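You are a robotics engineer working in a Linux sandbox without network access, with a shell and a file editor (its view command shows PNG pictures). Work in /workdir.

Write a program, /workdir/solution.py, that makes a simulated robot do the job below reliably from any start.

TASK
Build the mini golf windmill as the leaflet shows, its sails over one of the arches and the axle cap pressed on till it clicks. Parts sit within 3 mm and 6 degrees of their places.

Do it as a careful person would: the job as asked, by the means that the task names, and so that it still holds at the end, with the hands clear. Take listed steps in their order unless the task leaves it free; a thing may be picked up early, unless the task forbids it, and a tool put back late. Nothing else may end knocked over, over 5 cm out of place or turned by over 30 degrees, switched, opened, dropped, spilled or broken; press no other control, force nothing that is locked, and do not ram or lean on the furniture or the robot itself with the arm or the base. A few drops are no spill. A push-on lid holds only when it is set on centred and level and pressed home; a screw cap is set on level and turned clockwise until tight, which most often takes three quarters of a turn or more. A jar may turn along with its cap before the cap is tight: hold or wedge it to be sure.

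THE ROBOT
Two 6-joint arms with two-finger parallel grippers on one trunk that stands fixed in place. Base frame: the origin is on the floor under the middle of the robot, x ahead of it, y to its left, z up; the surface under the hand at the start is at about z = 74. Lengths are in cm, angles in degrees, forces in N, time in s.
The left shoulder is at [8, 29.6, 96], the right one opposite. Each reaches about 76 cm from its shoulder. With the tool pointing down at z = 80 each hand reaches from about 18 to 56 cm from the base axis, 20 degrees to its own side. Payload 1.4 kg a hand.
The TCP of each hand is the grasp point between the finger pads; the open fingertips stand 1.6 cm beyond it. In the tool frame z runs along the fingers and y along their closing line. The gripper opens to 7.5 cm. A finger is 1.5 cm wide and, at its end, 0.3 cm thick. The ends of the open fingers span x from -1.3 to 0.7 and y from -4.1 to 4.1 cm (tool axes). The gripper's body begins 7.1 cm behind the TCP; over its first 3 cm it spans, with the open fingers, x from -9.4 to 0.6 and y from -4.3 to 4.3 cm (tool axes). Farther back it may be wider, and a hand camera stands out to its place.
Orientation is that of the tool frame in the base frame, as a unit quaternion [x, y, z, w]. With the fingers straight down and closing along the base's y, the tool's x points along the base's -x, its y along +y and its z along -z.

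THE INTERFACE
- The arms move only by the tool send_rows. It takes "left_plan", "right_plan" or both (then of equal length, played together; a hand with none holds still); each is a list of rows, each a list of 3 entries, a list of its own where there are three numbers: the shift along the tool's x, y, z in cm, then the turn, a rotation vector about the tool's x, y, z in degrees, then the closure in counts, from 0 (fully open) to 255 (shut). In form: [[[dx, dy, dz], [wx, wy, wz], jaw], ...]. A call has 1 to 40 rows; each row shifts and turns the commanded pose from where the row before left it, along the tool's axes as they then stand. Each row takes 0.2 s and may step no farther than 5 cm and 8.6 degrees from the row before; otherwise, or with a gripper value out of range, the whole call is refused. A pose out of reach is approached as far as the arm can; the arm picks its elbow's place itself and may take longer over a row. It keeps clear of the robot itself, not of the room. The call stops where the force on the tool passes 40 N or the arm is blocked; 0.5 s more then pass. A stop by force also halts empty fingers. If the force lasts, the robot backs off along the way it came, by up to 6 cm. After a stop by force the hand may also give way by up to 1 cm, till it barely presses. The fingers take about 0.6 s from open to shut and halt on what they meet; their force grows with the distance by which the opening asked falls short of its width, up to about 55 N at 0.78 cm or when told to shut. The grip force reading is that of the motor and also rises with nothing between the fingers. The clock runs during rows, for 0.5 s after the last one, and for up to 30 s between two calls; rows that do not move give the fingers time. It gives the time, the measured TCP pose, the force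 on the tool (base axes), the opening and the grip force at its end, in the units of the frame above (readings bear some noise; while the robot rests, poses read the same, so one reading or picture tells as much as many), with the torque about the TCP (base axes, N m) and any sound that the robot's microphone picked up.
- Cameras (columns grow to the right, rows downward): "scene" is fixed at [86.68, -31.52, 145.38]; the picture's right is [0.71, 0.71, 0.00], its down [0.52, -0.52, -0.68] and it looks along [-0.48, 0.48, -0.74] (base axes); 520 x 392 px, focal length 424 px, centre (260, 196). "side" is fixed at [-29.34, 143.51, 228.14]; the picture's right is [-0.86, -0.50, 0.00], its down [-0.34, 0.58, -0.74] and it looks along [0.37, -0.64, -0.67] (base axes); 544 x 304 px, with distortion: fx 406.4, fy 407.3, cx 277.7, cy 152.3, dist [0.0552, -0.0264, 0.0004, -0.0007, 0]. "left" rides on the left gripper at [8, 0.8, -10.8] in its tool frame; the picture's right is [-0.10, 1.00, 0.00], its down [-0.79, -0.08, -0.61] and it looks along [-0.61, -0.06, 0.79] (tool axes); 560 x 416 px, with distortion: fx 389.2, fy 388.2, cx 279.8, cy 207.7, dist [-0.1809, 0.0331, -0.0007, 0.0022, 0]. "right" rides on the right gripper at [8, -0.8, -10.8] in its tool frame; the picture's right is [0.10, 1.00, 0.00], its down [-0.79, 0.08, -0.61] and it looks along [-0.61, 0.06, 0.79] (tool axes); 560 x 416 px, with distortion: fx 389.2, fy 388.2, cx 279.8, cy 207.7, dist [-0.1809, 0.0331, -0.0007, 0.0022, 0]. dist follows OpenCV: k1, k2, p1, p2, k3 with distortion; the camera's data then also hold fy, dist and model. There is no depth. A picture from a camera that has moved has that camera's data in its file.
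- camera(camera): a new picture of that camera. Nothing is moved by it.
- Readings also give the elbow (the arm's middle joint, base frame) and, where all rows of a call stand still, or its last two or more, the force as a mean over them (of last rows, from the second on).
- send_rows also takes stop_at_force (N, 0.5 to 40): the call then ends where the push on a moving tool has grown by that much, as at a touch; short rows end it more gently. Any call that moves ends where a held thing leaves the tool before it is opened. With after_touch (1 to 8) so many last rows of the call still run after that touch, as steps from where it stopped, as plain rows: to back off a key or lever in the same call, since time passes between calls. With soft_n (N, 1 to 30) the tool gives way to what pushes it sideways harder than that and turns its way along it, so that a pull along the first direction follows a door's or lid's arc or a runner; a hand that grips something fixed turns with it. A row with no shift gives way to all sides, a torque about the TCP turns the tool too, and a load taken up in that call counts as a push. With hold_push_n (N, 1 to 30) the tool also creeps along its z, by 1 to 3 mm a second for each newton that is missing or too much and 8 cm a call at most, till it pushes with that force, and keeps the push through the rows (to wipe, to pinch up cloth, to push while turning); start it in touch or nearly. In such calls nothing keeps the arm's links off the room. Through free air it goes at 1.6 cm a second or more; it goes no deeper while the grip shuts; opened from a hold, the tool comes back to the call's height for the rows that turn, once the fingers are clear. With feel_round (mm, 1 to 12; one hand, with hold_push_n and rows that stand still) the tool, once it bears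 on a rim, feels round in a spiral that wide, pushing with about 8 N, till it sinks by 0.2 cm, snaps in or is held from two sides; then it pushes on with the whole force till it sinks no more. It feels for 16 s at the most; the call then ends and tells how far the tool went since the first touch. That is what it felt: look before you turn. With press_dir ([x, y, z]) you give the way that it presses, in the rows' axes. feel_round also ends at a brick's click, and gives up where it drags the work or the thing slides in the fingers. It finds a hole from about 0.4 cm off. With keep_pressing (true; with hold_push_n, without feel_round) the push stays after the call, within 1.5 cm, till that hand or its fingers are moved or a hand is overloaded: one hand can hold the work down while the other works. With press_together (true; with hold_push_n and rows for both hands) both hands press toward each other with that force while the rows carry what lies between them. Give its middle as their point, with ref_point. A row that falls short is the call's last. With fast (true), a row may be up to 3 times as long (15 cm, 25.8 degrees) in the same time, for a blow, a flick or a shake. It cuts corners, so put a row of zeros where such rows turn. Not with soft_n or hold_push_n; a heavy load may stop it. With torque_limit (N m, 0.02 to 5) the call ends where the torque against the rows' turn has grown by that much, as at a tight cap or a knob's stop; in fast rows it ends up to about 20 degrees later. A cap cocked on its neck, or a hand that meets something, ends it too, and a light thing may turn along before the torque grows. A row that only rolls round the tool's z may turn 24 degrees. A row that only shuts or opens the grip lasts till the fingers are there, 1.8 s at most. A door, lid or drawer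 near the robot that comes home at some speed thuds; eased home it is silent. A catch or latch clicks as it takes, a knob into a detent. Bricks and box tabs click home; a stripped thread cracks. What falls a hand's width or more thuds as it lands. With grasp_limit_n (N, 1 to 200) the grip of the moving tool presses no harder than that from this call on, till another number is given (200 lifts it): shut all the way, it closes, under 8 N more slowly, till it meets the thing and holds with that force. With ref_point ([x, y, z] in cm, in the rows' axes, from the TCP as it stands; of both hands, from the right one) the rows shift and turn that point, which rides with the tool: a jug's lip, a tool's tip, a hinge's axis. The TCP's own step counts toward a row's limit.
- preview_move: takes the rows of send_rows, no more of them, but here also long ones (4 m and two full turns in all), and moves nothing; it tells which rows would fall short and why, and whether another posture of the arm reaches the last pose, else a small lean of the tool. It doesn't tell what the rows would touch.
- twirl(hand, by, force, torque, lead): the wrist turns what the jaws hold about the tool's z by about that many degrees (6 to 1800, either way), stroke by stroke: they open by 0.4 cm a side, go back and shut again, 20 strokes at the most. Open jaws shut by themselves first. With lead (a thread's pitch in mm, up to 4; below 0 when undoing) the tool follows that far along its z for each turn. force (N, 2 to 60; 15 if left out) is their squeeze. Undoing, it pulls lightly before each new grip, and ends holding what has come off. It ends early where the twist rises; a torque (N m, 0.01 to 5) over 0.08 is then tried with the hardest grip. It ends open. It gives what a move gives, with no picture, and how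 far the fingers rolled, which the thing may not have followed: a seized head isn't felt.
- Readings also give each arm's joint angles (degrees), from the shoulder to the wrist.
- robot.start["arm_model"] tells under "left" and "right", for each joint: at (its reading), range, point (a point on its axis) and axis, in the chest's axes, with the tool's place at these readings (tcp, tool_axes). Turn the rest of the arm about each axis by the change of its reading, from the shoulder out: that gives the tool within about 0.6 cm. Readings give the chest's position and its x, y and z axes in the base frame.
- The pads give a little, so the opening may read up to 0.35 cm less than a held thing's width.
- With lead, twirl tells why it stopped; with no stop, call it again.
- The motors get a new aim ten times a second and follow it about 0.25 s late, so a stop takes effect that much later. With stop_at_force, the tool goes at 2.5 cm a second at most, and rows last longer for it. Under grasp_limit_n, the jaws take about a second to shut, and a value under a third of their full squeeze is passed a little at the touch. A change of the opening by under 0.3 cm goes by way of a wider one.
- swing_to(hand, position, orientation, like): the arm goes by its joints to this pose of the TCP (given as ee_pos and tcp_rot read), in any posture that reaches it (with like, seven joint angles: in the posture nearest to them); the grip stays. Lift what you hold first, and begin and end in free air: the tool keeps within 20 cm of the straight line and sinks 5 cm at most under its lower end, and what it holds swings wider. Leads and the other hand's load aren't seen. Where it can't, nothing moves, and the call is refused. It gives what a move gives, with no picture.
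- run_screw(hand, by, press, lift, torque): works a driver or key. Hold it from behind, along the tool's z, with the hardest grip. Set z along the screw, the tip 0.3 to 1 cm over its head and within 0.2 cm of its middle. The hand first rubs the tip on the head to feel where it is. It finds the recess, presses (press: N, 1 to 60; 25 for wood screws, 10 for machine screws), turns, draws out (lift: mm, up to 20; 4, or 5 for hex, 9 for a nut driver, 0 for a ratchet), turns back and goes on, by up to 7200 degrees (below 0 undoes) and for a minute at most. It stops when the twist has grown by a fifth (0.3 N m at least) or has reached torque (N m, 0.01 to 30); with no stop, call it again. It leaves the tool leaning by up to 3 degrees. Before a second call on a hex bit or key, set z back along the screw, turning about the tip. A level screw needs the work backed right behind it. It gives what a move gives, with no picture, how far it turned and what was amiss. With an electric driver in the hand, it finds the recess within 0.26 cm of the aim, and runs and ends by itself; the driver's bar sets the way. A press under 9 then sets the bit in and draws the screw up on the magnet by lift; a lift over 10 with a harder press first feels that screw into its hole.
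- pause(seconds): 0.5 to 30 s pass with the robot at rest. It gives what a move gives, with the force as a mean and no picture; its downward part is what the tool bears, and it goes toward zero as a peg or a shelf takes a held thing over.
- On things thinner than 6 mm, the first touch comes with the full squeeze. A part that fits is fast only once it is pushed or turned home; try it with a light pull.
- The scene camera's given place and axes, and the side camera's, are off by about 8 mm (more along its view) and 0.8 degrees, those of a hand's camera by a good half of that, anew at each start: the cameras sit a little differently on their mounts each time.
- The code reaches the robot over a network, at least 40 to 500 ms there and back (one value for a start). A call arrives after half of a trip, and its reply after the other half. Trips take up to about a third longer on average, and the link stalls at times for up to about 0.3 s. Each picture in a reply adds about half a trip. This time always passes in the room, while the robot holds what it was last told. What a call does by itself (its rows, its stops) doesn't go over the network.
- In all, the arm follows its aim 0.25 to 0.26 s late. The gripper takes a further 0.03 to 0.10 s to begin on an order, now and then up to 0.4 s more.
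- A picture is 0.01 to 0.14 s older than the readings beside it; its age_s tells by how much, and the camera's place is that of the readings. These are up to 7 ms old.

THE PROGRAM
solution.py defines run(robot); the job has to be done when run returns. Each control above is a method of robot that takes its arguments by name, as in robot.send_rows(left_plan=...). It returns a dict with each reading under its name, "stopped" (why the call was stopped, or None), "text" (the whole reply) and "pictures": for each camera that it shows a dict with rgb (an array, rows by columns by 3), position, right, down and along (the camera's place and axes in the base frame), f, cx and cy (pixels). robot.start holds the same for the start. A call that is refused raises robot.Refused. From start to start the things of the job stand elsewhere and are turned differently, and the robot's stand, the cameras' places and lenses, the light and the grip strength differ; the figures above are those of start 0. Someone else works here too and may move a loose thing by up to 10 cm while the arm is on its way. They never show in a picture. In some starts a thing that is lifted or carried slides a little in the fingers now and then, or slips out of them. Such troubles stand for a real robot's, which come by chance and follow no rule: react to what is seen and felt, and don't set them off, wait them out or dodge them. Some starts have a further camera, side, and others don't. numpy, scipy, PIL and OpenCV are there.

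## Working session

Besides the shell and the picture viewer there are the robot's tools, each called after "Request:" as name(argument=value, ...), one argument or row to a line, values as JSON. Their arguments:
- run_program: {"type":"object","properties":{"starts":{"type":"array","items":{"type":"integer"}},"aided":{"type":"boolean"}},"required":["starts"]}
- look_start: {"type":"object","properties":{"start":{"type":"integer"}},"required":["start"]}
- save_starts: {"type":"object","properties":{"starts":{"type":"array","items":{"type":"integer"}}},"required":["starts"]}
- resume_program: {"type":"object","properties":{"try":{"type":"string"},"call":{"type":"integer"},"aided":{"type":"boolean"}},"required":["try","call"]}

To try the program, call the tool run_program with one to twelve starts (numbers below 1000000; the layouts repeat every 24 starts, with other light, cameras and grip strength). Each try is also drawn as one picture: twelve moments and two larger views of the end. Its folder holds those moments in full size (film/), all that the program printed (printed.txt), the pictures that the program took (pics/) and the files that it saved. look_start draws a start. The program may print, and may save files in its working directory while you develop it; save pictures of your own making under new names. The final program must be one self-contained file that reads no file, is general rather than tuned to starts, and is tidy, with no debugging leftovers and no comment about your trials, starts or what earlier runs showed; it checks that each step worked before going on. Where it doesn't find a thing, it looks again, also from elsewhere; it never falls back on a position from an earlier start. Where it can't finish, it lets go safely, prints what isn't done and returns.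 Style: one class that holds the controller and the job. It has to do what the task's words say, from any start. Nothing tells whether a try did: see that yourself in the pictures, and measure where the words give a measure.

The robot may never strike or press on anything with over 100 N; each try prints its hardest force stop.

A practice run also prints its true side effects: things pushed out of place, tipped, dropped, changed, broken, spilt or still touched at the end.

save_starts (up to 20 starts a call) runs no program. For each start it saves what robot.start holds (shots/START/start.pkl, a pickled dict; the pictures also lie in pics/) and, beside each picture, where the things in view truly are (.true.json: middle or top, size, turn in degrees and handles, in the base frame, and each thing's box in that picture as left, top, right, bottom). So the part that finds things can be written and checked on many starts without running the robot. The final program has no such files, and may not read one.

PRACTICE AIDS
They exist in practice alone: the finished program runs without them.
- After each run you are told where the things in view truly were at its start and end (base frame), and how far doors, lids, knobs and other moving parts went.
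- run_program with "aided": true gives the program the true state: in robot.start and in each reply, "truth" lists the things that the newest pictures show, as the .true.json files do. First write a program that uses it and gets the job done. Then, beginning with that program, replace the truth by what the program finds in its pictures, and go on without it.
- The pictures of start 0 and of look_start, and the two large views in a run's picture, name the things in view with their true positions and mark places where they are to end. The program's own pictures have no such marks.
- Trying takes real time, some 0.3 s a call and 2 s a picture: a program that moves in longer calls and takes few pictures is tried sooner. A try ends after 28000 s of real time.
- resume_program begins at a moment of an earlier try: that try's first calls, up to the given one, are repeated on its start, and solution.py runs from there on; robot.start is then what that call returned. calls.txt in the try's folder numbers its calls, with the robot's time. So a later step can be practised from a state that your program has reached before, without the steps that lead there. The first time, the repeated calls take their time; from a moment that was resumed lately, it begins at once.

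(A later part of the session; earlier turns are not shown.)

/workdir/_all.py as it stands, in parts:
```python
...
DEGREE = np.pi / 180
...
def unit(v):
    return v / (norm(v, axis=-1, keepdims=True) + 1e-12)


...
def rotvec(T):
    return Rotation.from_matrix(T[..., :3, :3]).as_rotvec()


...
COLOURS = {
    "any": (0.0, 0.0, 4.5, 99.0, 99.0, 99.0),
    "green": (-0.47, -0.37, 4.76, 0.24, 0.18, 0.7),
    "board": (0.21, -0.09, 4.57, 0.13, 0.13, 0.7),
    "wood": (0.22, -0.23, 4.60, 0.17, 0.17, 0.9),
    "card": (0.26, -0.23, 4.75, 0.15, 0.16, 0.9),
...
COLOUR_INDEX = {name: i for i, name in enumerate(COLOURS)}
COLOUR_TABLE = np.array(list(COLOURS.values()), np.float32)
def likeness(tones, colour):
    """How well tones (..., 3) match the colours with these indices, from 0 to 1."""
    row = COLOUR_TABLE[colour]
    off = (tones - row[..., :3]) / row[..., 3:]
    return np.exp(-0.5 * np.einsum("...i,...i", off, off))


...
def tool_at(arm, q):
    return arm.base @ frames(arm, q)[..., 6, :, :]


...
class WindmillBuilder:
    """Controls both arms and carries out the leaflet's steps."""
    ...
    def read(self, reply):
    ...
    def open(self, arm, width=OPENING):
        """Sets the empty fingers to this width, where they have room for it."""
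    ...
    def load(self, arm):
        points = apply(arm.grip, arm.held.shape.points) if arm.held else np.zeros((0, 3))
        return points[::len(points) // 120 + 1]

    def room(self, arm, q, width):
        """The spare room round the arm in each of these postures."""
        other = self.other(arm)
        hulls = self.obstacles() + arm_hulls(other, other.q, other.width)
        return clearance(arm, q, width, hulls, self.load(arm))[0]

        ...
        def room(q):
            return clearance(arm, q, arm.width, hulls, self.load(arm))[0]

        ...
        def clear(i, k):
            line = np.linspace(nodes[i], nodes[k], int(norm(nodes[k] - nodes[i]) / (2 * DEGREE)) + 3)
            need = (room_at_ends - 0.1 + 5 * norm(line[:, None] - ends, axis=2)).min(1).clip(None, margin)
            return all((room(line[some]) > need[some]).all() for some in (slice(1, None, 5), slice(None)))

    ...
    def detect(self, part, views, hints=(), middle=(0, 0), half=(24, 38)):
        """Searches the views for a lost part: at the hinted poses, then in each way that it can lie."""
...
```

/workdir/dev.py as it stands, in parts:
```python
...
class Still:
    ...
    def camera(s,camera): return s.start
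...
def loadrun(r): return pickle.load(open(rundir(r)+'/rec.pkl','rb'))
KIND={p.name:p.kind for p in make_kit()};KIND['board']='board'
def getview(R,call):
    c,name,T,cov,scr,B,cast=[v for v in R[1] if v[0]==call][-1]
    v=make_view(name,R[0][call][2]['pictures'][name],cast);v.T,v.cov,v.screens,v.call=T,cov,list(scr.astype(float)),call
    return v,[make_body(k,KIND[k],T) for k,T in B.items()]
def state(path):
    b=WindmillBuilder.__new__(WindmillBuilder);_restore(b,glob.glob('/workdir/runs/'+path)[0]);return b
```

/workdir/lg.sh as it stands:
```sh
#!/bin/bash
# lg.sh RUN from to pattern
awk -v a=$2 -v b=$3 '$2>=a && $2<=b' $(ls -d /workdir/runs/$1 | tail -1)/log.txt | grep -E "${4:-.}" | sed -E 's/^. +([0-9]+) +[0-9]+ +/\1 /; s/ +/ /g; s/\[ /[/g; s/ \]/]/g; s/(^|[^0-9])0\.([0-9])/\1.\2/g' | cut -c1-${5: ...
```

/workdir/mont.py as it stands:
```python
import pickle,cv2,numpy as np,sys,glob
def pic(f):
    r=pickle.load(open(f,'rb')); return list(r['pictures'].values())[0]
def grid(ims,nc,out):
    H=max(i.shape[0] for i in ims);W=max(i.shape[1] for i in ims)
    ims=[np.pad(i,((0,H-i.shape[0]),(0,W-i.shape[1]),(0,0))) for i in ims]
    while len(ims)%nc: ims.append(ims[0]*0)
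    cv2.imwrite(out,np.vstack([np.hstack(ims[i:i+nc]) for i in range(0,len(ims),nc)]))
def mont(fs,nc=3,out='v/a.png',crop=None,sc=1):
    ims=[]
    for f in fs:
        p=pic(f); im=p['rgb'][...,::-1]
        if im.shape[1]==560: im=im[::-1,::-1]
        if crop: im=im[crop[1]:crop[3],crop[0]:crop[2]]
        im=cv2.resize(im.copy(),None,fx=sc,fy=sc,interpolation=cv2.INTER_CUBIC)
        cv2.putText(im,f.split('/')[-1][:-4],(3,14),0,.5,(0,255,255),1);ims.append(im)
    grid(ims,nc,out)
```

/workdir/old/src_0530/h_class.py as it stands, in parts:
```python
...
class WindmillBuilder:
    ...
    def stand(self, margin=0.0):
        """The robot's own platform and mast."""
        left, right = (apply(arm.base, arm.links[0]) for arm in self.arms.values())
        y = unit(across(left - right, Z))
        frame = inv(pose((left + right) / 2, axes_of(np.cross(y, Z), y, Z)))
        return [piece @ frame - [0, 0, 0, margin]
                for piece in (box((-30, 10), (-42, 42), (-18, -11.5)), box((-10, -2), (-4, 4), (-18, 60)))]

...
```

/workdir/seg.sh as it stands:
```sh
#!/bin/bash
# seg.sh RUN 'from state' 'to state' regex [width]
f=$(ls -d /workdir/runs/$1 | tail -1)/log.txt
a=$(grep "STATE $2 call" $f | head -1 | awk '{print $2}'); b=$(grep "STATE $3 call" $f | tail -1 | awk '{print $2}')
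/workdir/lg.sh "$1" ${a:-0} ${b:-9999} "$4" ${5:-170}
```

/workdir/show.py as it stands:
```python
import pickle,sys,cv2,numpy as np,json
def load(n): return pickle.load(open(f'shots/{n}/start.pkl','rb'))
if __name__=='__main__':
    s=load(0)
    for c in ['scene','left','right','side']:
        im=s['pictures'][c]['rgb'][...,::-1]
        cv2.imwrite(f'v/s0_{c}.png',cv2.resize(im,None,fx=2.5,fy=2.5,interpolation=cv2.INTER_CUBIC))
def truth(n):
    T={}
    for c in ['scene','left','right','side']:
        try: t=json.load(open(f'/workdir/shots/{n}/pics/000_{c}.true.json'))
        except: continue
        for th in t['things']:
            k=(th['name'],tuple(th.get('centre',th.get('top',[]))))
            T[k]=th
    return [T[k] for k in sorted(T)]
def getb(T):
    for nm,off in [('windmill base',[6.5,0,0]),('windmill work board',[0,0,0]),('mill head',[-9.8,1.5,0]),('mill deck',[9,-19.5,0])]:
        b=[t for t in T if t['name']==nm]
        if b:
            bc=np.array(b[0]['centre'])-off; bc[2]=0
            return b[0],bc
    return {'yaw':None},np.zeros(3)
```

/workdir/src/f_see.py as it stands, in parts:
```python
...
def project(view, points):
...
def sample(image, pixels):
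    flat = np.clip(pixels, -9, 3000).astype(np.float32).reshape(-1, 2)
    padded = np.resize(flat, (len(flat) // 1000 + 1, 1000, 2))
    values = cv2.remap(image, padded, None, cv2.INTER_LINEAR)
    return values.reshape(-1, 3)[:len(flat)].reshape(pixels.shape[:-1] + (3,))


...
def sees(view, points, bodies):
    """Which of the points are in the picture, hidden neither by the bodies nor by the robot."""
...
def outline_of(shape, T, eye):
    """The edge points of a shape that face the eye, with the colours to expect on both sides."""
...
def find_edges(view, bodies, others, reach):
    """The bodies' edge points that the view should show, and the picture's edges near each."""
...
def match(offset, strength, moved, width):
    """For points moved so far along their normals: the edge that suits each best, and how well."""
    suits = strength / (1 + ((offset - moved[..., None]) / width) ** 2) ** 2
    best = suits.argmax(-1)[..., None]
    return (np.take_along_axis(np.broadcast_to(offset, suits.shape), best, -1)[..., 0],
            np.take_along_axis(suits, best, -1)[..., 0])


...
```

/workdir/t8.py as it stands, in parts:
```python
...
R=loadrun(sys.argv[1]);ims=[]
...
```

```bash
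cd /workdir; cat t8.py; python3 t8.py 049_start205 53 62 73 74; cat > t49.py <<'EOF'
exec(open('dev.py').read())
b=state('049_start205/state_first_plain_wall.pkl');R=loadrun('049_start205');L=b.arms['left'];p=L.held
for n in (65,66,67,69):
    b.read(R[0][n][2]);print(n,p.T[:3,3],rotvec(p.T)/DEGREE,R[0][n][2]['t'],R[0][n][2]['left_torque'])
print(np.array([r[0]+r[1] for r in R[0][67][1]['left_plan']]));print(np.array([r[0]+r[1] for r in R[0][69][1]['left_plan']]))
b.read(R[0][67][2]);q0=L.q;b.read(R[0][69][2]);q=np.linspace(q0,L.q,11)
print((tool_at(L,q)@L.grip)[:,:3,3]);print(b.room(L,q,L.width))
EOF
python3 t49.py
```

```text
exec(open('dev.py').read())
R=loadrun(sys.argv[1]);ims=[]
for c in sys.argv[2:]:
    c=c.split(':');calls=[v[0] for v in R[1]];k=int(c[0]);k=calls[k] if k<0 else k
    v,B=getview(R,k)
    if len(c)>1:
        p=[b for b in B if b.name.startswith(c[1])][0];im=zoom(v,B if len(c)<4 else [make_body('x','cap',pose([0,0,-99]))],p.T[:3,3],float(c[2]) if len(c)>2 else 5,420)
    else: im=draw(v,B,1.2)
    cv2.putText(im,'%d %s'%(k,v.name),(3,14),0,.5,(0,255,255),1);ims.append(im)
grid(ims,min(len(ims),2 if max(i.shape[1] for i in ims)>500 else 3),'v/a.png')
65 [ 8.04 16.97  2.22] [-0.25  0.35 -2.  ] 118.3 [0.01, 0.04, 0.04]
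66 [ 8.12 16.94  2.2 ] [-0.27  0.24 -2.25] 121.0 [-0.04, -0.02, 0.05]
67 [ 7.28 17.2   5.79] [ 0.03  2.05 -2.4 ] 123.7 [0.0, 0.08, 0.02]
69 [ 6.66 -4.38  5.73] [-0.78 -0.08 -1.68] 127.1 [-0.01, 0.02, -0.07]
[[ 0.17  0.17 -0.48 -0.38  1.19  0.27]
 [-0.32 -0.01 -0.39  0.01 -0.    0.  ]
 [-0.32 -0.01 -0.38 -0.   -0.01  0.  ]
 [-0.31 -0.01 -0.39 -0.    0.    0.  ]
 [-0.32 -0.01 -0.39 -0.    0.   -0.  ]
 [-0.32 -0.01 -0.38 -0.    0.   -0.  ]
 [-0.32 -0.01 -0.39 -0.    0.   -0.  ]
 [-0.32 -0.01 -0.39 -0.    0.   -0.  ]
 [-0.32 -0.01 -0.38 -0.    0.   -0.  ]]
[[ 0.18 -0.78  0.33 -0.12  0.92 -0.53]
 [-0.54 -1.79  0.32 -0.15  0.03 -0.16]
 [-0.57 -2.72  0.38 -0.2  -0.01 -0.22]
 [-0.29 -2.76  0.25 -0.2  -0.1  -0.2 ]
 [-0.01 -2.74  0.12 -0.18 -0.19 -0.19]
 [ 0.27 -2.69 -0.01 -0.15 -0.27 -0.18]
 [ 0.54 -2.62 -0.15 -0.13 -0.35 -0.17]
 [ 0.8  -2.5  -0.29 -0.08 -0.43 -0.16]
 [ 0.66 -1.6  -0.26 -0.04 -0.34 -0.1 ]
 [ 0.37 -0.77 -0.16 -0.   -0.17 -0.05]]
[[ 7.28 17.2   5.79]
 [ 8.05 15.    5.99]
 [ 8.63 12.76  6.13]
 [ 9.02 10.5   6.23]
 [ 9.23  8.25  6.29]
 [ 9.26  6.    6.3 ]
 [ 9.1   3.8   6.26]
 [ 8.75  1.64  6.18]
 [ 8.23 -0.45  6.07]
 [ 7.53 -2.47  5.92]
 [ 6.66 -4.38  5.73]]
[2.45 2.65 2.8  2.72 2.76 2.77 2.73 2.65 2.54 2.39 2.2 ]
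```

View /workdir/v/a.png

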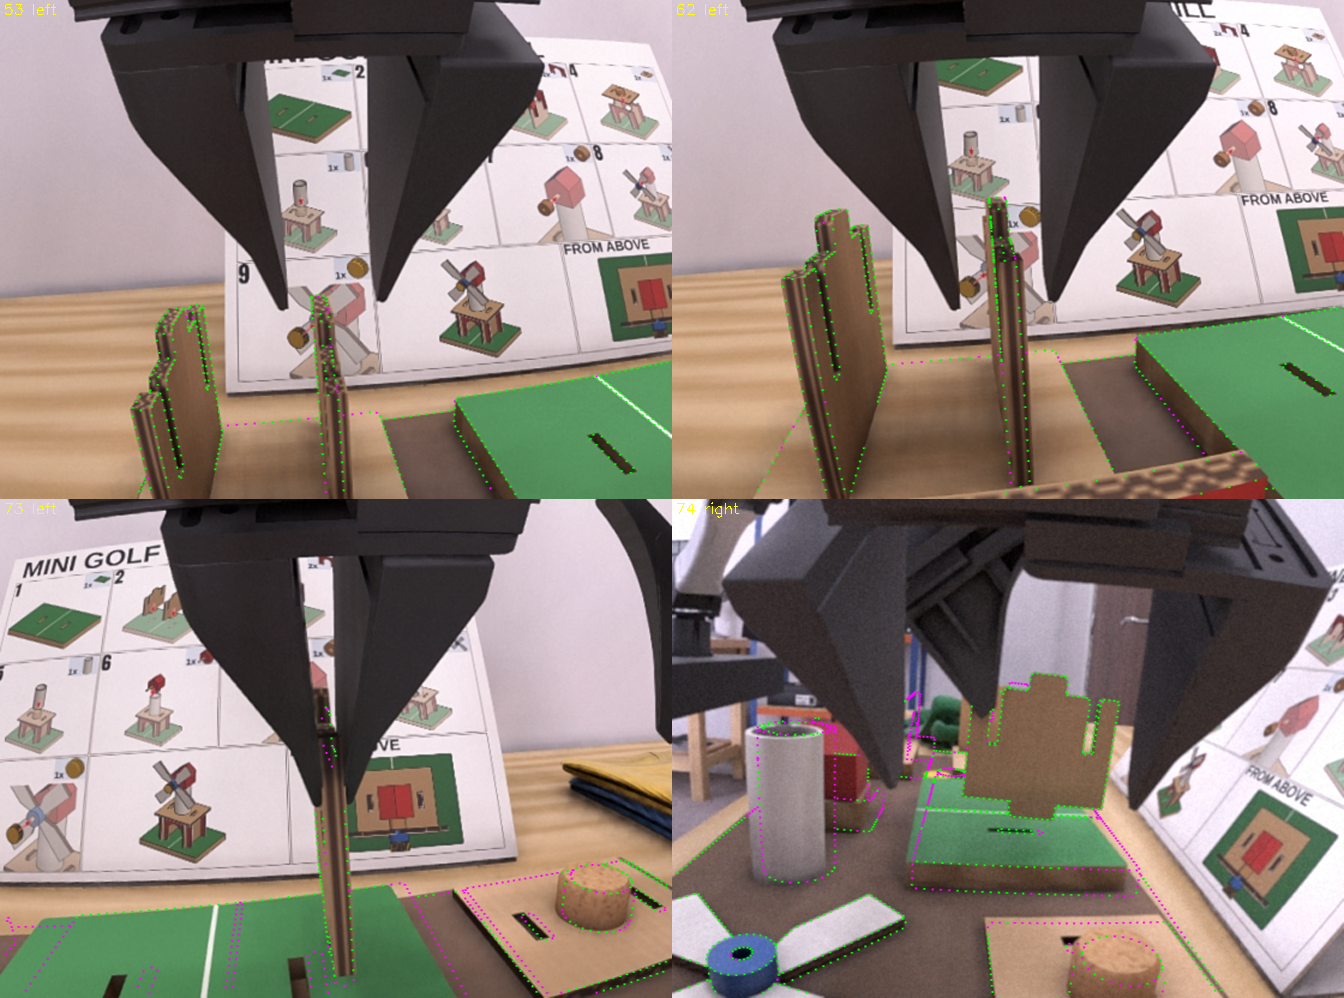

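```bash
cd /workdir; cat > solution.py <<'EOF'
import pickle
def run(robot):
    rec=pickle.load(open('/workdir/runs/049_start205/rec.pkl','rb'))[0]
    def show(tag):
        r=robot.camera(camera='scene');r=robot.camera(camera='left') if tag<69 else r
        print(tag,[(t['name'][:11],t['centre'],t['yaw'],t['tilt']) for t in r['truth'] if t['name'] in('windmill work board','windmill base') or (t['name']=='plain mill wall' and t['centre'][1]<15)])
    show(66)
    for n in (67,69,71):
        r=robot.send_rows(**rec[n][1]);print(r['left_wrist_force'],r.get('heard'));show(n)
EOF
```

```text
(no output)
```

Request:
resume_program(
  try="049_start205",
  call=66,
  aided=true,
)

```text
start 205: the program ran to its end; ended at 136 s after 9 calls; force stops 0; side effects: mill wall2 is still touched; picture: runs/050_start205/film.png
truly, at the start (base frame, cm): plain mill wall middle [57.0, 17.0, 80.0], turned 0.0 degrees; arched mill wall middle [38.5, 14.0, 78.7], turned -90.0 degrees; plain mill wall middle [57.0, 11.0, 80.0], turned 0.0 degrees; arched mill wall middle [44.5, 14.0, 78.7], turned -90.0 degrees; mill deck middle [58.0, -25.5, 76.0], turned -90.0 degrees; tower tube middle [40.9, -13.7, 79.1], turned -7.0 degrees; mill head middle [39.2, -4.5, 78.9], turned -90.0 degrees; cork spacer middle [32.4, 7.3, 74.8], turned 6.0 degrees; sail cross middle [42.5, -25.0, 75.5], turned -90.0 degrees; yellow axle cap middle [49.8, 6.6, 75.2], turned 12.0 degrees; green long-sleeved shirt middle [48.1, 35.1, 76.6], its own corners (two of the hem, then the upper outer ends) [[43.5, 34.5, 74.3], [43.0, 38.9, 74.1], [50.6, 41.2, 75.6], [56.0, 31.5, 74.4]], the middle of its top edge [51.4, 44.9, 74.2], 17% lying open; red t-shirt middle [45.2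, -48.0, 76.2], its own corners (two of the hem, then the upper outer ends) [[40.1, -50.4, 74.3], [45.6, -47.4, 74.2], [48.4, -54.2, 74.1], [40.8, -36.5, 74.1]], the middle of its top edge [49.7, -44.5, 74.2], 22% lying open
truly, at the end (base frame, cm): plain mill wall middle [54.0, 18.2, 80.0], turned 3.0 degrees; arched mill wall middle [35.7, 14.2, 78.7], turned -87.0 degrees; plain mill wall middle [55.4, -10.2, 83.0], turned -1.0 degrees; arched mill wall middle [41.7, 14.5, 78.7], turned -87.0 degrees; mill deck middle [57.4, -24.1, 76.0], turned -87.0 degrees; tower tube middle [39.7, -13.3, 79.1], turned -3.0 degrees; mill head middle [37.5, -4.3, 78.9], turned -87.0 degrees; cork spacer middle [30.5, 7.1, 74.8], turned 18.0 degrees; sail cross middle [41.9, -24.5, 75.5], turned -87.0 degrees; yellow axle cap middle [47.4, 7.4, 75.2], turned 15.0 degrees; windmill base middle [53.8, -4.8, 75.5], turned -87.0 degrees; windmill work board middle [47.4, -5.2, 75.5], turned -87.0 degrees; red t-shirt middle [45.2, -48.0, 76.2], its own corners (two of the hem, then the upper outer ends) [[40.1, -50.4, 74.3], [45.6, -47.4, 74.2], [48.4, -54.2, 74.1], [40.8, -36.5, 74.1]], the middle of its top edge [49.7, -44.5, 74.2], 22% lying open; windmill leaflet middle [77.4, -4.1, 87.3], turned -94.0 degrees; folded t-shirt middle [71.1, -45.0, 77.1], turned -89.0 degrees; folded t-shirt middle [71.0, -45.9, 75.0], turned -91.0 degrees
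66 [('plain mill ', [57.1, 11.0, 80.0], -1.0, 0), ('windmill wo', [49.0, -6.0, 75.5], -90.0, 0), ('windmill ba', [55.5, -6.0, 75.5], -90.0, 0)]
[-0.3, -0.7, -1.5] None
67 [('plain mill ', [56.3, 11.3, 83.2], -1.0, 5), ('windmill wo', [47.4, -5.2, 75.5], -87.0, 0), ('windmill ba', [53.8, -4.8, 75.5], -87.0, 0)]
[-4.3, 4.6, -0.8] None
69 [('plain mill ', [55.3, -10.2, 83.0], -1.0, 2), ('windmill ba', [53.8, -4.8, 75.5], -87.0, 0), ('windmill wo', [47.4, -5.2, 75.5], -87.0, 0)]
[-4.1, 4.2, 0.2] None
71 [('plain mill ', [55.4, -10.2, 83.0], -1.0, 2), ('windmill ba', [53.8, -4.8, 75.5], -87.0, 0), ('windmill wo', [47.4, -5.2, 75.5], -87.0, 0)]
```

```bash
cd /workdir; ./seg.sh 049_start192 'sail cross done' 'xx' 'measure|TROUBLE|observer|gripped|STRAI|squeeze|touch|look l|look r' 170 | awk 'NR<=52'; echo; ./seg.sh 049_start213 'cap again' 'cap done' 'squeeze 0|SOUND|TROUB|touch|travel|centre|observer|sits' 170
```

```text
830 look left .64 of 584 [.05 -.02 -.05 .01 .05 -.1] #829
830 look right .46 of 481 [.19 -.01 -.07 -.14 .07 -.3] #830
838 look left .99 of 125 [-.04 .13 0. .39 .12 .07] #838
845 look left .99 of 115 [-.07 -.03 .03 .07 .1 -.09] #845
850 gripped 2.69 16.8 [-.01 -.11 .07 .43 -.92 .21]
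856 observer right [-.16 -.97 .17] side [-0. .9 .44]
859 look left .88 of 320 [-.09 -.04 -.04 .05 .16 -.18] #858
859 look right .95 of 387 [-.01 -.07 .01 .15 .07 -.14] #859
859 measure cap .76/54 .89/76 [-3.34 -.23 -.53 -.05 3.79 .15] slid [.19 .02 -.12 -.71 3.21 -.21] on [6.6 .13 19.5] 
867 look left .89 of 368 [-.06 -.02 0. -.13 .05 .02] #866
867 look right .94 of 383 [-.01 -.03 .01 -.03 -.03 -.01] #867
867 measure cap .65/55 .89/77 [-1.8 .12 .06 -.03 1.89 -.31] slid [.03 -.01 -.03 .52 1.52 .11] on [6.61 .13 19.49] 
870 look left .89 of 368 [-.01 -0. .01 -.11 .05 .07] #869
870 look right .92 of 384 [-.01 -.02 -0. .02 -.02 -.03] #870
870 measure cap .49/58 .90/74 [-1.78 .09 .1 -0. .29 -.18] slid [.01 -.01 0. .03 -.01 .06] on [6.62 .15 19.49] 
870 TROUBLE the cap or its seat isn't seen where it should be
876 look left .88 of 368 [0. -0. .02 -.04 .04 .1] #875
876 look right .93 of 368 [-.01 -.01 -.04 -.01 .06 .01] #876
876 measure cap .62/56 .90/80 [-1.76 .1 .13 -.02 1.5 -.2] slid [.02 -.01 .01 .38 1.09 .05] on [6.6 .14 19.49] 
879 look left .89 of 368 [.01 0. .01 -.04 .05 .04] #878
879 look right .92 of 373 [-.01 -.01 -.01 0. -0. .03] #879
879 measure cap .54/59 .93/80 [-1.35 .07 .35 .01 -.84 1.3] slid [-.26 .02 .37 -1.81 -.74 1.33] on [6.6 .15 19.5] 
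879 TROUBLE the cap or its seat isn't seen where it should be
884 look right .98 of 538 [-.03 .03 .01 .25 -.04 -.07] #884
888 look right .93 of 627 [-.04 .06 -.02 -.08 -.07 .3] #888
892 look right .94 of 768 [-.1 .09 .04 -.07 -.1 .27] #892
897 look left .88 of 372 [.01 .04 .02 .04 .03 .13] #896
897 look right .95 of 438 [-.02 -.05 .01 .08 .08 -.04] #897
897 measure cap .65/56 .90/78 [-1.7 .11 .13 -.02 1.52 -.35] slid [.1 .01 -.05 -.01 2.01 -.04] on [6.6 .17 19.52] 
900 look left .89 of 370 [-.01 .03 .01 .04 .03 .08] #899
900 look right .95 of 437 [-0. -.02 0. .05 .04 .02] #900
900 measure cap .68/55 .93/78 [-1.63 .09 .16 .03 -2.28 -2.64] slid [.05 -0. -.02 1.23 -2.23 -.23] on [6.61 .17 19.52] 
907 observer right [-.19 -.97 .14] side [.2 .61 .77]
910 look left .87 of 337 [-.02 0. -.01 .02 .06 -.01] #909
910 look right .95 of 442 [0. -.05 .04 .08 .01 -.14] #910
910 measure cap .70/53 .90/76 [-2.97 .02 .19 -.05 2.89 1.07] slid [.02 -.02 -.03 -.05 3.18 -.01] on [6.6 .19 19.51] 
918 look left .86 of 363 [-.03 -.02 .01 -.06 -.01 -.02] #917
918 look right .95 of 441 [0. -.01 -.01 .05 .07 .01] #918
918 measure cap .64/54 .93/79 [-1.64 -.07 .25 -0. .29 1.31] slid [.01 0. -.03 -.88 .51 -.07] on [6.62 .2 19.51] 
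921 look left .87 of 367 [-.01 0. .02 -.08 .05 -.01] #920
921 look right .96 of 443 [.01 0. -.01 .04 .02 .04] #921
921 measure cap .80/57 .91/79 [-1.55 -.09 .32 .06 -3.28 -.74] slid [-.04 -0. .04 .52 -3.44 -1.94] on [6.62 .21 19.51] 
925 look left .90 of 355 [-.01 .02 -.04 .01 .15 .03] #924
925 look right .95 of 444 [-0. 0. 0. .02 .02 .06] #925
925 measure cap .83/56 .89/76 [-1.99 .1 -.47 -.03 1.95 -.01] slid [.03 -.01 .02 .21 1.14 -.02] on [6.62 .21 19.52] 
933 look left .87 of 361 [-.03 -.02 .04 -.12 -.02 -.07] #932
933 look right .95 of 442 [.01 .01 -0. .03 .04 .06] #933
933 measure cap .69/57 .91/77 [-1.34 0. .19 -.05 2.91 -.02] slid [.01 .02 -.08 .41 2.62 .22] on [6.62 .2 19.51] 
936 look left .87 of 363 [-.01 0. .02 -.03 .03 .01] #935
936 look right .95 of 443 [0. .01 -0. .02 .03 .06] #936
936 measure cap .69/59 .92/76 [-1.27 -.02 .21 -.02 1.01 -2.17] slid [-.02 -0. -.02 1.97 .31 .47] on [6.62 .2 19.51] 
940 look left .88 of 367 [.01 -.01 .02 -.04 .02 -.02] #939

845 observer left [-.48 .86 .19] side [-.28 .41 -.87]
876 touch head left .1485085966629579 [.15 -.85 -.5]
878 travel left 1.8 2 16 [-26.73 35.99 79.16 19.15 43.54 32.98] [11.75 2.75 21.4]
897 SOUND heard: snap
898 squeeze 0 [-.5 1.4 1.5] [1.3 .4 .6] [-1.35 -.14 22.2] [9.51 2.51 21.68]
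899 squeeze 0 [-1.3 -1.3 .2] [0. -.4 -.8] [-1.39 -.1 22.17] [9.56 2.55 21.68]
901 travel left 1.8 1 19 [10. -5. 100. 62. 0. 0.] [-3.42 41.26 28.41]
904 travel left 1.8 1 25 [-47.96 -20.09 114.18 42.01 -3.33 80.47] [-6.44 14.56 33.54]
905 observer left [-.17 .79 .59] side [0. -.74 -.68]
917 centre cap [-.26 .06 0.] [-0. .05]
929 centre cap [-.24 .09 0.] [.09 .03]
934 SOUND right hand out of reach, approached as far as the arm can: row 2 (row 2: the arm would meet the other arm; short by .7 cm and .0 degrees)
934 TROUBLE a move was hindered: out of reach
937 travel left 1.8 1 25 [10. -5. 100. 62. 0. 0.] [-3.43 41.26 28.41]
939 travel right 1.8 2 15 [-10. -5. 100. 62. 0. 0.] [-3.49 -29.19 28.64]
942 travel right 1.8 1 23 [48.47 -18.56 123.15 46.28 18.51 -68.5] [-7.62 -9.09 27.09]
946 travel right 1.8 1 26 [36.53 -1.45 99.86 61.88 -3.24 62.57] [-9.86 -.75 27.98]
950 travel right 1.8 1 6 [48.04 1.96 90.83 69.77 7.92 90.35] [-11.34 3.4 30.13]
```

```bash
cd /workdir; python3 t8.py 049_start192 866:cap:3.5 867:cap:3.5 845:cap:3.5 866:cap:3.5:n 867:cap:3.5:n 910:cap:3.5
```

```text
(no output)
```

View /workdir/v/a.png

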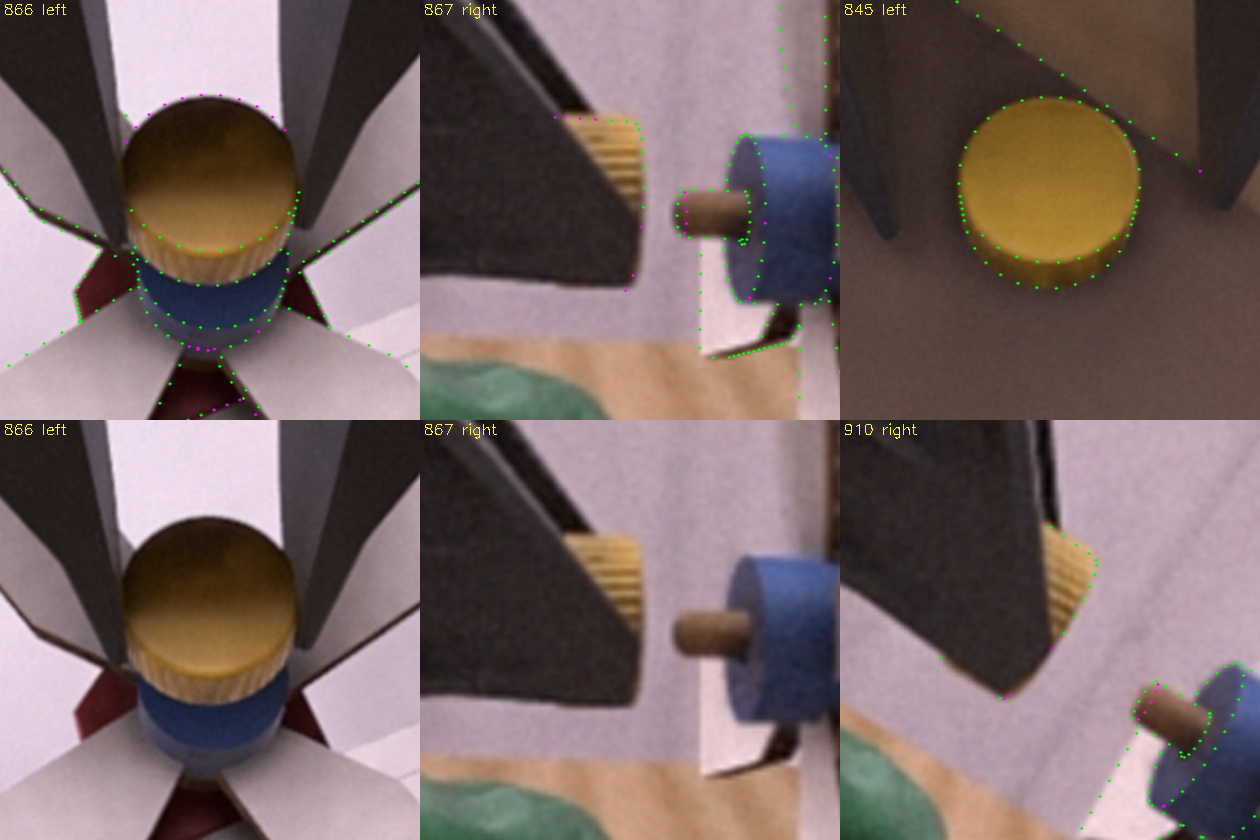

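```bash
cd /workdir; cat src/b_colour.py; sed -n 1,150p src/f_see.py
```

```text
# ---------------------------------------------------------------- colours

# Mean and spread of log(red / green), log(blue / green) and log brightness, after white balance.
COLOURS = {
    "any": (0.0, 0.0, 4.5, 99.0, 99.0, 99.0),
    "green": (-0.47, -0.37, 4.76, 0.24, 0.18, 0.7),
    "board": (0.21, -0.09, 4.57, 0.13, 0.13, 0.7),
    "wood": (0.22, -0.23, 4.60, 0.17, 0.17, 0.9),
    "card": (0.26, -0.23, 4.75, 0.15, 0.16, 0.9),
    "flute": (0.27, -0.18, 4.60, 0.28, 0.22, 0.9),
    "cork": (0.29, -0.26, 4.70, 0.15, 0.16, 0.9),
    "red": (0.88, -0.06, 4.40, 0.32, 0.20, 0.9),
    "white": (0.05, 0.02, 5.40, 0.13, 0.13, 0.6),
    "grey": (0.10, -0.01, 4.95, 0.12, 0.11, 0.8),
    "blue": (-0.18, 0.38, 4.65, 0.25, 0.20, 0.8),
    "yellow": (0.26, -0.80, 4.75, 0.18, 0.28, 0.9),
    "hole": (0.25, -0.25, 3.60, 0.60, 0.60, 0.7),
    "finger": (0.07, 0.05, 4.10, 0.17, 0.17, 0.7),
}
COLOUR_INDEX = {name: i for i, name in enumerate(COLOURS)}
COLOUR_TABLE = np.array(list(COLOURS.values()), np.float32)


def likeness(tones, colour):
    """How well tones (..., 3) match the colours with these indices, from 0 to 1."""
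    row = COLOUR_TABLE[colour]
    off = (tones - row[..., :3]) / row[..., 3:]
    return np.exp(-0.5 * np.einsum("...i,...i", off, off))


# ---------------------------------------------------------------- seeing

SCAN_STEP = 0.5  # pixels


def camera_pose(picture):
    return pose(picture["position"], axes_of(picture["right"], picture["down"], picture["along"]))


def make_view(name, picture, cast):
    """A picture with its camera's pose, the covariance of that pose and what screens its sight."""
    rgb = np.asarray(picture["rgb"], np.float32)
    red, green, blue = np.log(rgb + 12).transpose(2, 0, 1)
    tones = np.dstack([red - green, blue - green, np.log(rgb.mean(2) + 12)]) - cast
    return Record(name=name, size=np.array(rgb.shape[1::-1]), level=np.sqrt(rgb + 20),
                  tones=tones.astype(np.float32), dist=np.array(picture.get("dist", np.zeros(5))),
                  focal=np.array([picture["f"], picture.get("fy", picture["f"])]),
                  centre=np.array([picture["cx"], picture["cy"]]) - 0.5,
                  T=camera_pose(picture), cov=spread(0.9, 0.7), screens=[], clear=None)


def project(view, points):
    x, y, depth = np.moveaxis((points - view.T[:3, 3]) @ view.T[:3, :3], -1, 0)
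    x, y = x / np.maximum(depth, 0.01), y / np.maximum(depth, 0.01)
    k1, k2, p1, p2, k3 = view.dist
    r2 = np.minimum(x * x + y * y, 1.5)
    k = 1 + r2 * (k1 + r2 * (k2 + r2 * k3)) + np.clip(2 * p1 * y + 2 * p2 * x, -0.1, 0.1)
    return np.stack([x * k + p2 * r2, y * k + p1 * r2], -1) * view.focal + view.centre


def sample(image, pixels):
    flat = np.clip(pixels, -9, 3000).astype(np.float32).reshape(-1, 2)
    padded = np.resize(flat, (len(flat) // 1000 + 1, 1000, 2))
    values = cv2.remap(image, padded, None, cv2.INTER_LINEAR)
    return values.reshape(-1, 3)[:len(flat)].reshape(pixels.shape[:-1] + (3,))


def shows(view, pixels):
    u, v = pixels[..., 0], pixels[..., 1]
    return (u > 3) & (v > 3) & (u < view.size[0] - 4) & (v < view.size[1] - 4)


def sees(view, points, bodies):
    """Which of the points are in the picture, hidden neither by the bodies nor by the robot."""
    seen = shows(view, project(view, points))
    for body in bodies:
        back = inv(body.T)
        local, eye = apply(back, points), apply(back, view.T[:3, 3])
        for solid in body.shape.solids:
            seen[seen] = ~hides(solid, local[seen], eye)
    seen[seen] = ~screened(apply(inv(view.T), points[seen]), np.zeros(3), view.screens)
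    return seen


def outline_of(shape, T, eye):
    """The edge points of a shape that face the eye, with the colours to expect on both sides."""
    to_eye = unit(apply(inv(T), eye) - shape.points)
    facing = np.einsum("nij,nj->ni", shape.normals, to_eye)
    crease = (facing > 0).all(1)
    i = np.flatnonzero((facing > 0).any(1) & ~(crease & (shape.only_outline | (facing.min(1) < 0.15))))
    sideways = np.cross(shape.tangents[i], to_eye[i])
    side = np.einsum("nkj,nj->nk", shape.inwards[i], sideways)
    colours = [np.where((facing[i] > 0.1) & (side * sign > 0), shape.colours[i], 0).max(1)
               for sign in (-1, 1)]
    return (apply(T, shape.points[i]), shape.tangents[i] @ T[:3, :3].T, sideways @ T[:3, :3].T,
            np.stack(colours, 1), shape.lengths[i], shape.edge[i])


def find_edges(view, bodies, others, reach):
    """The bodies' edge points that the view should show, and the picture's edges near each."""
    rows = [outline_of(body.shape, body.T, view.T[:3, 3]) for body in bodies]
    columns = [np.concatenate(column) for column in zip(*rows)]
    columns.append(np.repeat(np.arange(len(rows)), [len(row[0]) for row in rows]))
    seen = sees(view, columns[0], bodies + [b for b in others if b not in bodies])
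    points, tangents, _, colours, lengths, edge, body = (column[seen] for column in columns)
    pixels = project(view, points)
    slope = np.stack([project(view, points + 1e-3 * e) - pixels for e in EYE], 2) / 1e-3
    along = np.einsum("nij,nj->ni", slope, tangents)
    normal = unit(along) @ [[0, 1], [-1, 0]]
    bins = int(np.ceil(reach / SCAN_STEP)) + 4
    steps = np.arange(-bins, bins + 1) * SCAN_STEP
    line = pixels[:, None] + steps[:, None] * normal[:, None]
    level, tones = (sum(sample(image, line + k * unit(along)[:, None]) for k in (-1.2, 0, 1.2)) / 3
                    for image in (view.level, view.tones))
    change = ndimage.gaussian_filter1d(level, 1.3, axis=1, order=1) / SCAN_STEP
    grey = change.mean(2, keepdims=True)
    size = np.sqrt(grey[..., 0] ** 2 + 1.5 * ((change - grey) ** 2).sum(2))
    before, here, after = size[:, 3:-5], size[:, 4:-4], size[:, 5:-3]
    peak = (here > before) & (here >= after) & (here > 0.1) & shows(view, line[:, 4:-4])
    strength = peak * here ** 2 / (here ** 2 + 0.2 ** 2)
    for colour, beside in zip(colours.T, (tones[:, :-8], tones[:, 8:])):
        strength = strength * np.minimum(1, 0.05 + 1.6 * likeness(beside, colour[:, None]))
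    place = steps[4:-4] + SCAN_STEP / 2 * (before - after) / np.minimum(before - 2 * here + after, -1e-9)
    best = np.argsort(-strength, axis=1)[:, :5]
    strength = np.take_along_axis(strength, best, 1)
    return Record(points=points, pixels=pixels, body=body, edge=edge + 10000 * body,
                  gain=np.einsum("ni,nij->nj", normal, slope), strength=strength,
                  weight=np.minimum(norm(along, axis=1) * lengths / 6, 1.5),
                  offset=np.where(strength > 0, np.take_along_axis(place, best, 1), 999.0))


def edge_terms(edges, T):
    """Pixels that each edge point moves along its normal for a nudge of the pose T."""
    return np.c_[edges.gain, np.cross(edges.points - T[:3, 3], edges.gain)]


def joined(sets):
    return Record(**{key: np.concatenate([vars(s)[key] for s in sets]) for key in vars(sets[0])},
                  view=np.repeat(np.arange(len(sets)), [len(s.points) for s in sets]))


def match(offset, strength, moved, width):
    """For points moved so far along their normals: the edge that suits each best, and how well."""
    suits = strength / (1 + ((offset - moved[..., None]) / width) ** 2) ** 2
    best = suits.argmax(-1)[..., None]
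    return (np.take_along_axis(np.broadcast_to(offset, suits.shape), best, -1)[..., 0],
            np.take_along_axis(suits, best, -1)[..., 0])


def best_nudge(J, edges, mean, cov, tries=200):
    """Searches the whole prior for the nudge that lays most points on edges of the picture."""
    rng = np.random.default_rng(0)
    share = np.minimum(1, edges.weight * 300 / edges.weight.sum()) + 1e-9
    some = rng.random(len(J)) < share
    J, offset, strength = J[some], edges.offset[some], edges.strength[some]
    weight = (edges.weight / share)[some]
    d, P = np.tile(mean, (tries, 1)), np.tile(cov, (tries, 1, 1))
    chance = weight * strength.max(1) + 1e-9
    for _ in range(12):
        i = rng.choice(len(J), tries, p=chance / chance.sum())
        PJ = np.einsum("hij,hj->hi", P, J[i])
        variance = (PJ * J[i]).sum(1) + 1.0
        miss = offset[i] - (J[i] * d).sum(1)[:, None]
        odds = strength[i] ** 2 * np.exp(-0.5 * miss ** 2 / variance[:, None])
        odds = np.c_[odds, np.full(tries, 0.02)]
        k = (np.log(odds + 1e-30) + rng.gumbel(size=odds.shape)).argmax(1)
        gain = PJ / variance[:, None] * (k < offset.shape[1])[:, None]
        d += gain * miss[np.arange(tries), k % offset.shape[1]][:, None]
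        P -= gain[:, :, None] * PJ[:, None]
    d[0] = 0
    info = inv(cov)
    outer = (J[:, :, None] * J[:, None]).reshape(len(J), -1)
    for width, keep in ((4.0, tries // 4), (3.0, tries // 8), (2.0, tries // 8), (2.0, 1)):
        aim, suits = match(offset, strength, d @ J.T, width)
        score = suits @ weight - 0.5 * (((d - mean) @ info) * (d - mean)).sum(1)
        top = np.argsort(-score)[:keep]
        w = suits[top] * weight
        d = np.linalg.solve((w @ outer).reshape(-1, 6, 6) + info,
                            ((w * aim[top]) @ J + info @ mean)[..., None])[..., 0]
    return d[0]
```

```bash
cd /workdir; cat > t50.py <<'EOF'
exec(open('dev.py').read())
# tones just inside matched-position edges, by colour and brightness
D={}
for r in sorted(glob.glob('runs/049*'))+sorted(glob.glob('runs/044*'))[:6]:
    R=loadrun(r[5:]);calls=[v[0] for v in R[1] if v[1] in('left','right')]
    for c in calls[20::9]+calls[-30:-8:2]:
        v,B=getview(R,c)
        for b in B:
            if b.kind in('stand',): continue
            P,tg,sw,col,_,_=outline_of(b.shape,b.T,v.T[:3,3]);s=sees(v,P,B)
            P,tg,col=P[s],tg[s],col[s]
            if len(P)<5: continue
            px=project(v,P);n=unit(project(v,P+1e-3*tg)-px)@[[0,1],[-1,0]]
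            for k,sg in((0,-2),(1,2)):
                t=sample(v.tones,px+sg*n)
                for ci in set(col[:,k]): D.setdefault(list(COLOURS)[ci],[]).append(t[col[:,k]==ci])
pickle.dump(D,open('/tmp/D.pkl','wb'))
for k,t in D.items():
    if k=='any': continue
    t=np.vstack(t);s=''
    for lo,hi in((3,3.7),(3.7,4),(4,4.3),(4.3,4.6),(4.6,5),(5,6)):
        m=(t[:,2]>lo)&(t[:,2]<=hi)
        s+=' | %2.0f%% %5.2f %5.2f L%.2f'%(100*m.mean(),*np.median(t[m,:2],0),np.median(likeness(t[m],COLOUR_INDEX[k]))) if m.sum()>20 else ' |'+' '*22
    print('%-6s'%k,s)
EOF
python3 t50.py
```

```text
Traceback (most recent call last):
  File "/workdir/t50.py", line 7, in <module>
    v,B=getview(R,c)
        ~~~~~~~^^^^^
  File "<string>", line 51, in getview
KeyError: 'sails'
```

```bash
cd /workdir; sed -i "s/KIND\['board'\]='board'/KIND['board']='board';KIND['sails']='sails'/" dev.py; python3 t50.py
```

```text
board   |  2%  0.24 -0.12 L0.22 |  2%  0.25 -0.14 L0.49 |  4%  0.23 -0.12 L0.80 | 43%  0.22 -0.11 L0.96 | 45%  0.23 -0.11 L0.95 |  4%  0.19 -0.16 L0.53
green   |  1% -0.35 -0.37 L0.20 |  4% -0.36 -0.35 L0.36 |  9% -0.37 -0.34 L0.61 | 36% -0.41 -0.35 L0.88 | 49% -0.42 -0.36 L0.96 |  1%  0.09 -0.16 L0.01
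hole    | 34%  0.20 -0.17 L0.83 | 28%  0.18 -0.22 L0.88 | 19%  0.17 -0.21 L0.70 |  9%  0.20 -0.19 L0.45 |  5%  0.21 -0.17 L0.22 |  1%  0.20 -0.15 L0.10
flute   | 15%  0.31 -0.17 L0.42 | 18%  0.29 -0.17 L0.65 | 23%  0.28 -0.17 L0.84 | 23%  0.26 -0.15 L0.95 | 16%  0.23 -0.15 L0.95 |  4%  0.15 -0.06 L0.63
card    |  2%  0.34 -0.25 L0.27 |  6%  0.30 -0.25 L0.52 |  9%  0.26 -0.24 L0.71 | 21%  0.24 -0.24 L0.91 | 28%  0.22 -0.18 L0.90 | 34%  0.21 -0.17 L0.80
cork    |  6%  0.35 -0.25 L0.31 | 11%  0.34 -0.26 L0.55 | 17%  0.33 -0.26 L0.75 | 18%  0.32 -0.25 L0.89 | 30%  0.29 -0.25 L0.95 | 18%  0.26 -0.24 L0.88
wood    |  2%  0.28 -0.22 L0.44 | 11%  0.27 -0.22 L0.64 | 24%  0.26 -0.23 L0.80 | 15%  0.25 -0.21 L0.91 | 12%  0.22 -0.20 L0.91 | 36%  0.19 -0.17 L0.74
red     |  8%  0.77 -0.07 L0.51 | 15%  0.81 -0.06 L0.75 | 26%  0.88 -0.05 L0.91 | 24%  0.88 -0.03 L0.94 | 25%  0.82 -0.01 L0.85 |  1%  0.36  0.02 L0.15
white   |  0%  0.21  0.02 L0.00 |  1%  0.12  0.03 L0.02 |  2%  0.13  0.02 L0.09 |  7%  0.11  0.01 L0.24 | 37%  0.10  0.01 L0.56 | 52%  0.08  0.02 L0.92
grey    |  1%  0.17 -0.02 L0.15 |  3%  0.18 -0.03 L0.28 |  5%  0.15 -0.02 L0.52 | 12%  0.14 -0.02 L0.74 | 37%  0.12 -0.01 L0.93 | 42%  0.09  0.01 L0.87
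blue    |  6% -0.07  0.33 L0.24 | 14% -0.05  0.28 L0.46 | 28% -0.05  0.30 L0.65 | 21% -0.02  0.28 L0.66 | 29% -0.19  0.41 L0.90 |  2% -0.02  0.22 L0.48
yellow  |  5%  0.26 -0.32 L0.08 |  8%  0.27 -0.51 L0.31 | 20%  0.29 -0.70 L0.61 | 22%  0.27 -0.56 L0.58 | 28%  0.24 -0.70 L0.87 | 18%  0.20 -0.67 L0.75
```

```bash
cd /workdir; cat > t51.py <<'EOF'
exec(open('dev.py').read())
out=[];WindmillBuilder.log=lambda s,*a,**k:out.append(a)
Y0=COLOUR_TABLE[COLOUR_INDEX['yellow']].copy();Y1=np.array([0.26,-0.68,4.6,0.17,0.29,0.9])
for r in sorted(glob.glob('runs/049*'))+sorted(glob.glob('runs/044*')):
    R=loadrun(r[5:]);b=WindmillBuilder(Still(R[0][0][2]));V=[getview(R,v[0]) for v in R[1][:11] if v[0]<50]
    for x in V[-1][1]:
        if x.name in('stand','board','base'): b.bodies[x.name].T=x.T
    if b.stand.T is None: b.stand.T=pickle.load(open(r+'/state_first_plain_wall.pkl','rb'))[2]['stand'][0]
    P=pickle.load(open(r+'/state_first_plain_wall.pkl','rb'))[2]
    for k in('deck','tube','sail cross'):
        p=P.get(k,P.get('sails'));b.bodies[k].T,b.bodies[k].lost=p[0],p[3]
    s=''
    for y in (Y0,Y1):
        COLOUR_TABLE[COLOUR_INDEX['yellow']]=y;c=b.bodies['cap'];c.lost=True;c.T=None;out.clear();b.detect(c,[v for v,_ in V])
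        d=[o for o in out if o[0]=='detect'];s+=' || %s n%d %s'%(None if c.lost else c.T[:2,3].round(1),len(d[0])-2,d[0][2][-14:])
    held=[v[0] for v in R[1] if v[1] in('left','right') and 'cap' in v[5] and v[5]['cap'][2,3]>15][:6]
    for y in (Y0,Y1):
        COLOUR_TABLE[COLOUR_INDEX['yellow']]=y;sh=[]
        for c in held:
            v,B=getview(R,c);e=find_edges(v,[x for x in B if x.name=='cap'],B,3);sh+=list(match(e.offset,e.strength,np.zeros(len(e.points)),1.5)[1]>.15)
        s+=' %.2f'%np.mean(sh)
    print(r[-3:],s)
EOF
python3 t51.py
```

```text
192  || [-12.8  -8.9] n1 ] 0.53 0.97/33 || [-12.8  -8.9] n1 ] 0.59 0.98/33 0.60 0.73
193  || [-14.8   6.9] n1 ] 0.57 0.99/58 || [-14.8   6.9] n1 ] 0.61 1.00/58 0.88 0.91
194  || [-18.2   3.8] n1 ] 0.60 0.99/80 || [-18.2   3.8] n1 ] 0.60 1.00/80 0.70 0.72
196  || [-14.6  15.2] n1 ] 0.52 0.94/49 || [-14.6  15.2] n1 ] 0.54 0.92/49 0.79 0.91
201  || [-4.6 -6.4] n1 ] 0.61 0.96/92 || [-4.6 -6.4] n1 ] 0.62 0.95/92 0.94 0.96
203  || [-11.2   9.2] n1 ] 0.46 0.92/52 || [-11.2   9.2] n1 ] 0.52 0.93/53 0.91 0.95
204  || [-13.8  -4. ] n1 ] 0.56 0.97/57 || [-13.8  -4. ] n1 ] 0.59 0.97/58 0.93 0.96
205  || [ 0.8 12.6] n1 ] 0.62 0.94/85 || [ 0.8 12.6] n1 ] 0.63 0.97/86 0.84 0.89
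207  || [-3.2  7.8] n1  0.61 0.97/113 || [-3.2  7.8] n1  0.65 0.97/116 0.85 0.91
208  || [-17.9  -7.3] n1 ] 0.64 0.99/37 || [-17.9  -7.3] n1 ] 0.64 0.99/37 0.96 0.97
210  || [-17.8 -12.5] n5 ] 0.61 0.99/28 || [-17.8 -12.5] n5 ] 0.62 0.97/28 0.98 0.99
213  || [-8.6 -7.1] n5 ] 0.46 0.90/74 || [-8.6 -7.1] n1 ] 0.49 0.91/73 0.78 0.82
168  || [-12.8  -8.9] n1 ] 0.65 0.99/48 || [-12.8  -8.9] n1 ] 0.69 1.00/44 0.98 0.99
169  || [-14.8   6.9] n1 ] 0.63 0.96/68 || [-14.8   6.9] n1 ] 0.64 0.96/64 0.90 0.91
171  || [-8.9  8.5] n1 ] 0.50 0.97/47 || [-8.9  8.5] n1 ] 0.58 0.97/48 0.93 0.97
172  || [-14.6  15.2] n3 ] 0.57 0.89/50 || [-14.6  15.2] n5 ] 0.56 0.87/47 0.84 0.97
174  || [-17.1  -4.6] n1 ] 0.63 0.96/65 || [-17.1  -4.6] n1 ] 0.62 0.95/65 0.93 0.97
175  || [-17.5 -23.8] n1 ] 0.65 0.97/31 || [-17.5 -23.8] n1 ] 0.65 0.96/31 0.66 0.84
176  || [-18.4  12.8] n1 ] 0.54 0.92/41 || [-18.6  12.7] n5 ] 0.56 0.85/41 0.90 0.93
178  || [-17.1   8.1] n5 ] 0.59 1.00/19 || [-17.1   8.1] n5 ] 0.66 1.00/19 0.89 0.98
179  || [-11.3   9.2] n5 ] 0.58 0.87/67 || [-11.3   9.2] n5 ] 0.61 0.89/67 0.95 0.97
182  || [-17.6   8.4] n1 ] 0.48 0.95/33 || [-17.6   8.4] n1 ] 0.56 0.98/33 0.88 0.91
183  || [-3.2  7.8] n1 ] 0.65 0.95/86 || [-3.2  7.8] n1 ] 0.69 0.97/85 0.84 0.94
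191  || [-17.8  18.8] n1 ] 0.52 0.97/44 || [-17.8  18.8] n1 ] 0.53 0.96/45 0.93 0.96
```

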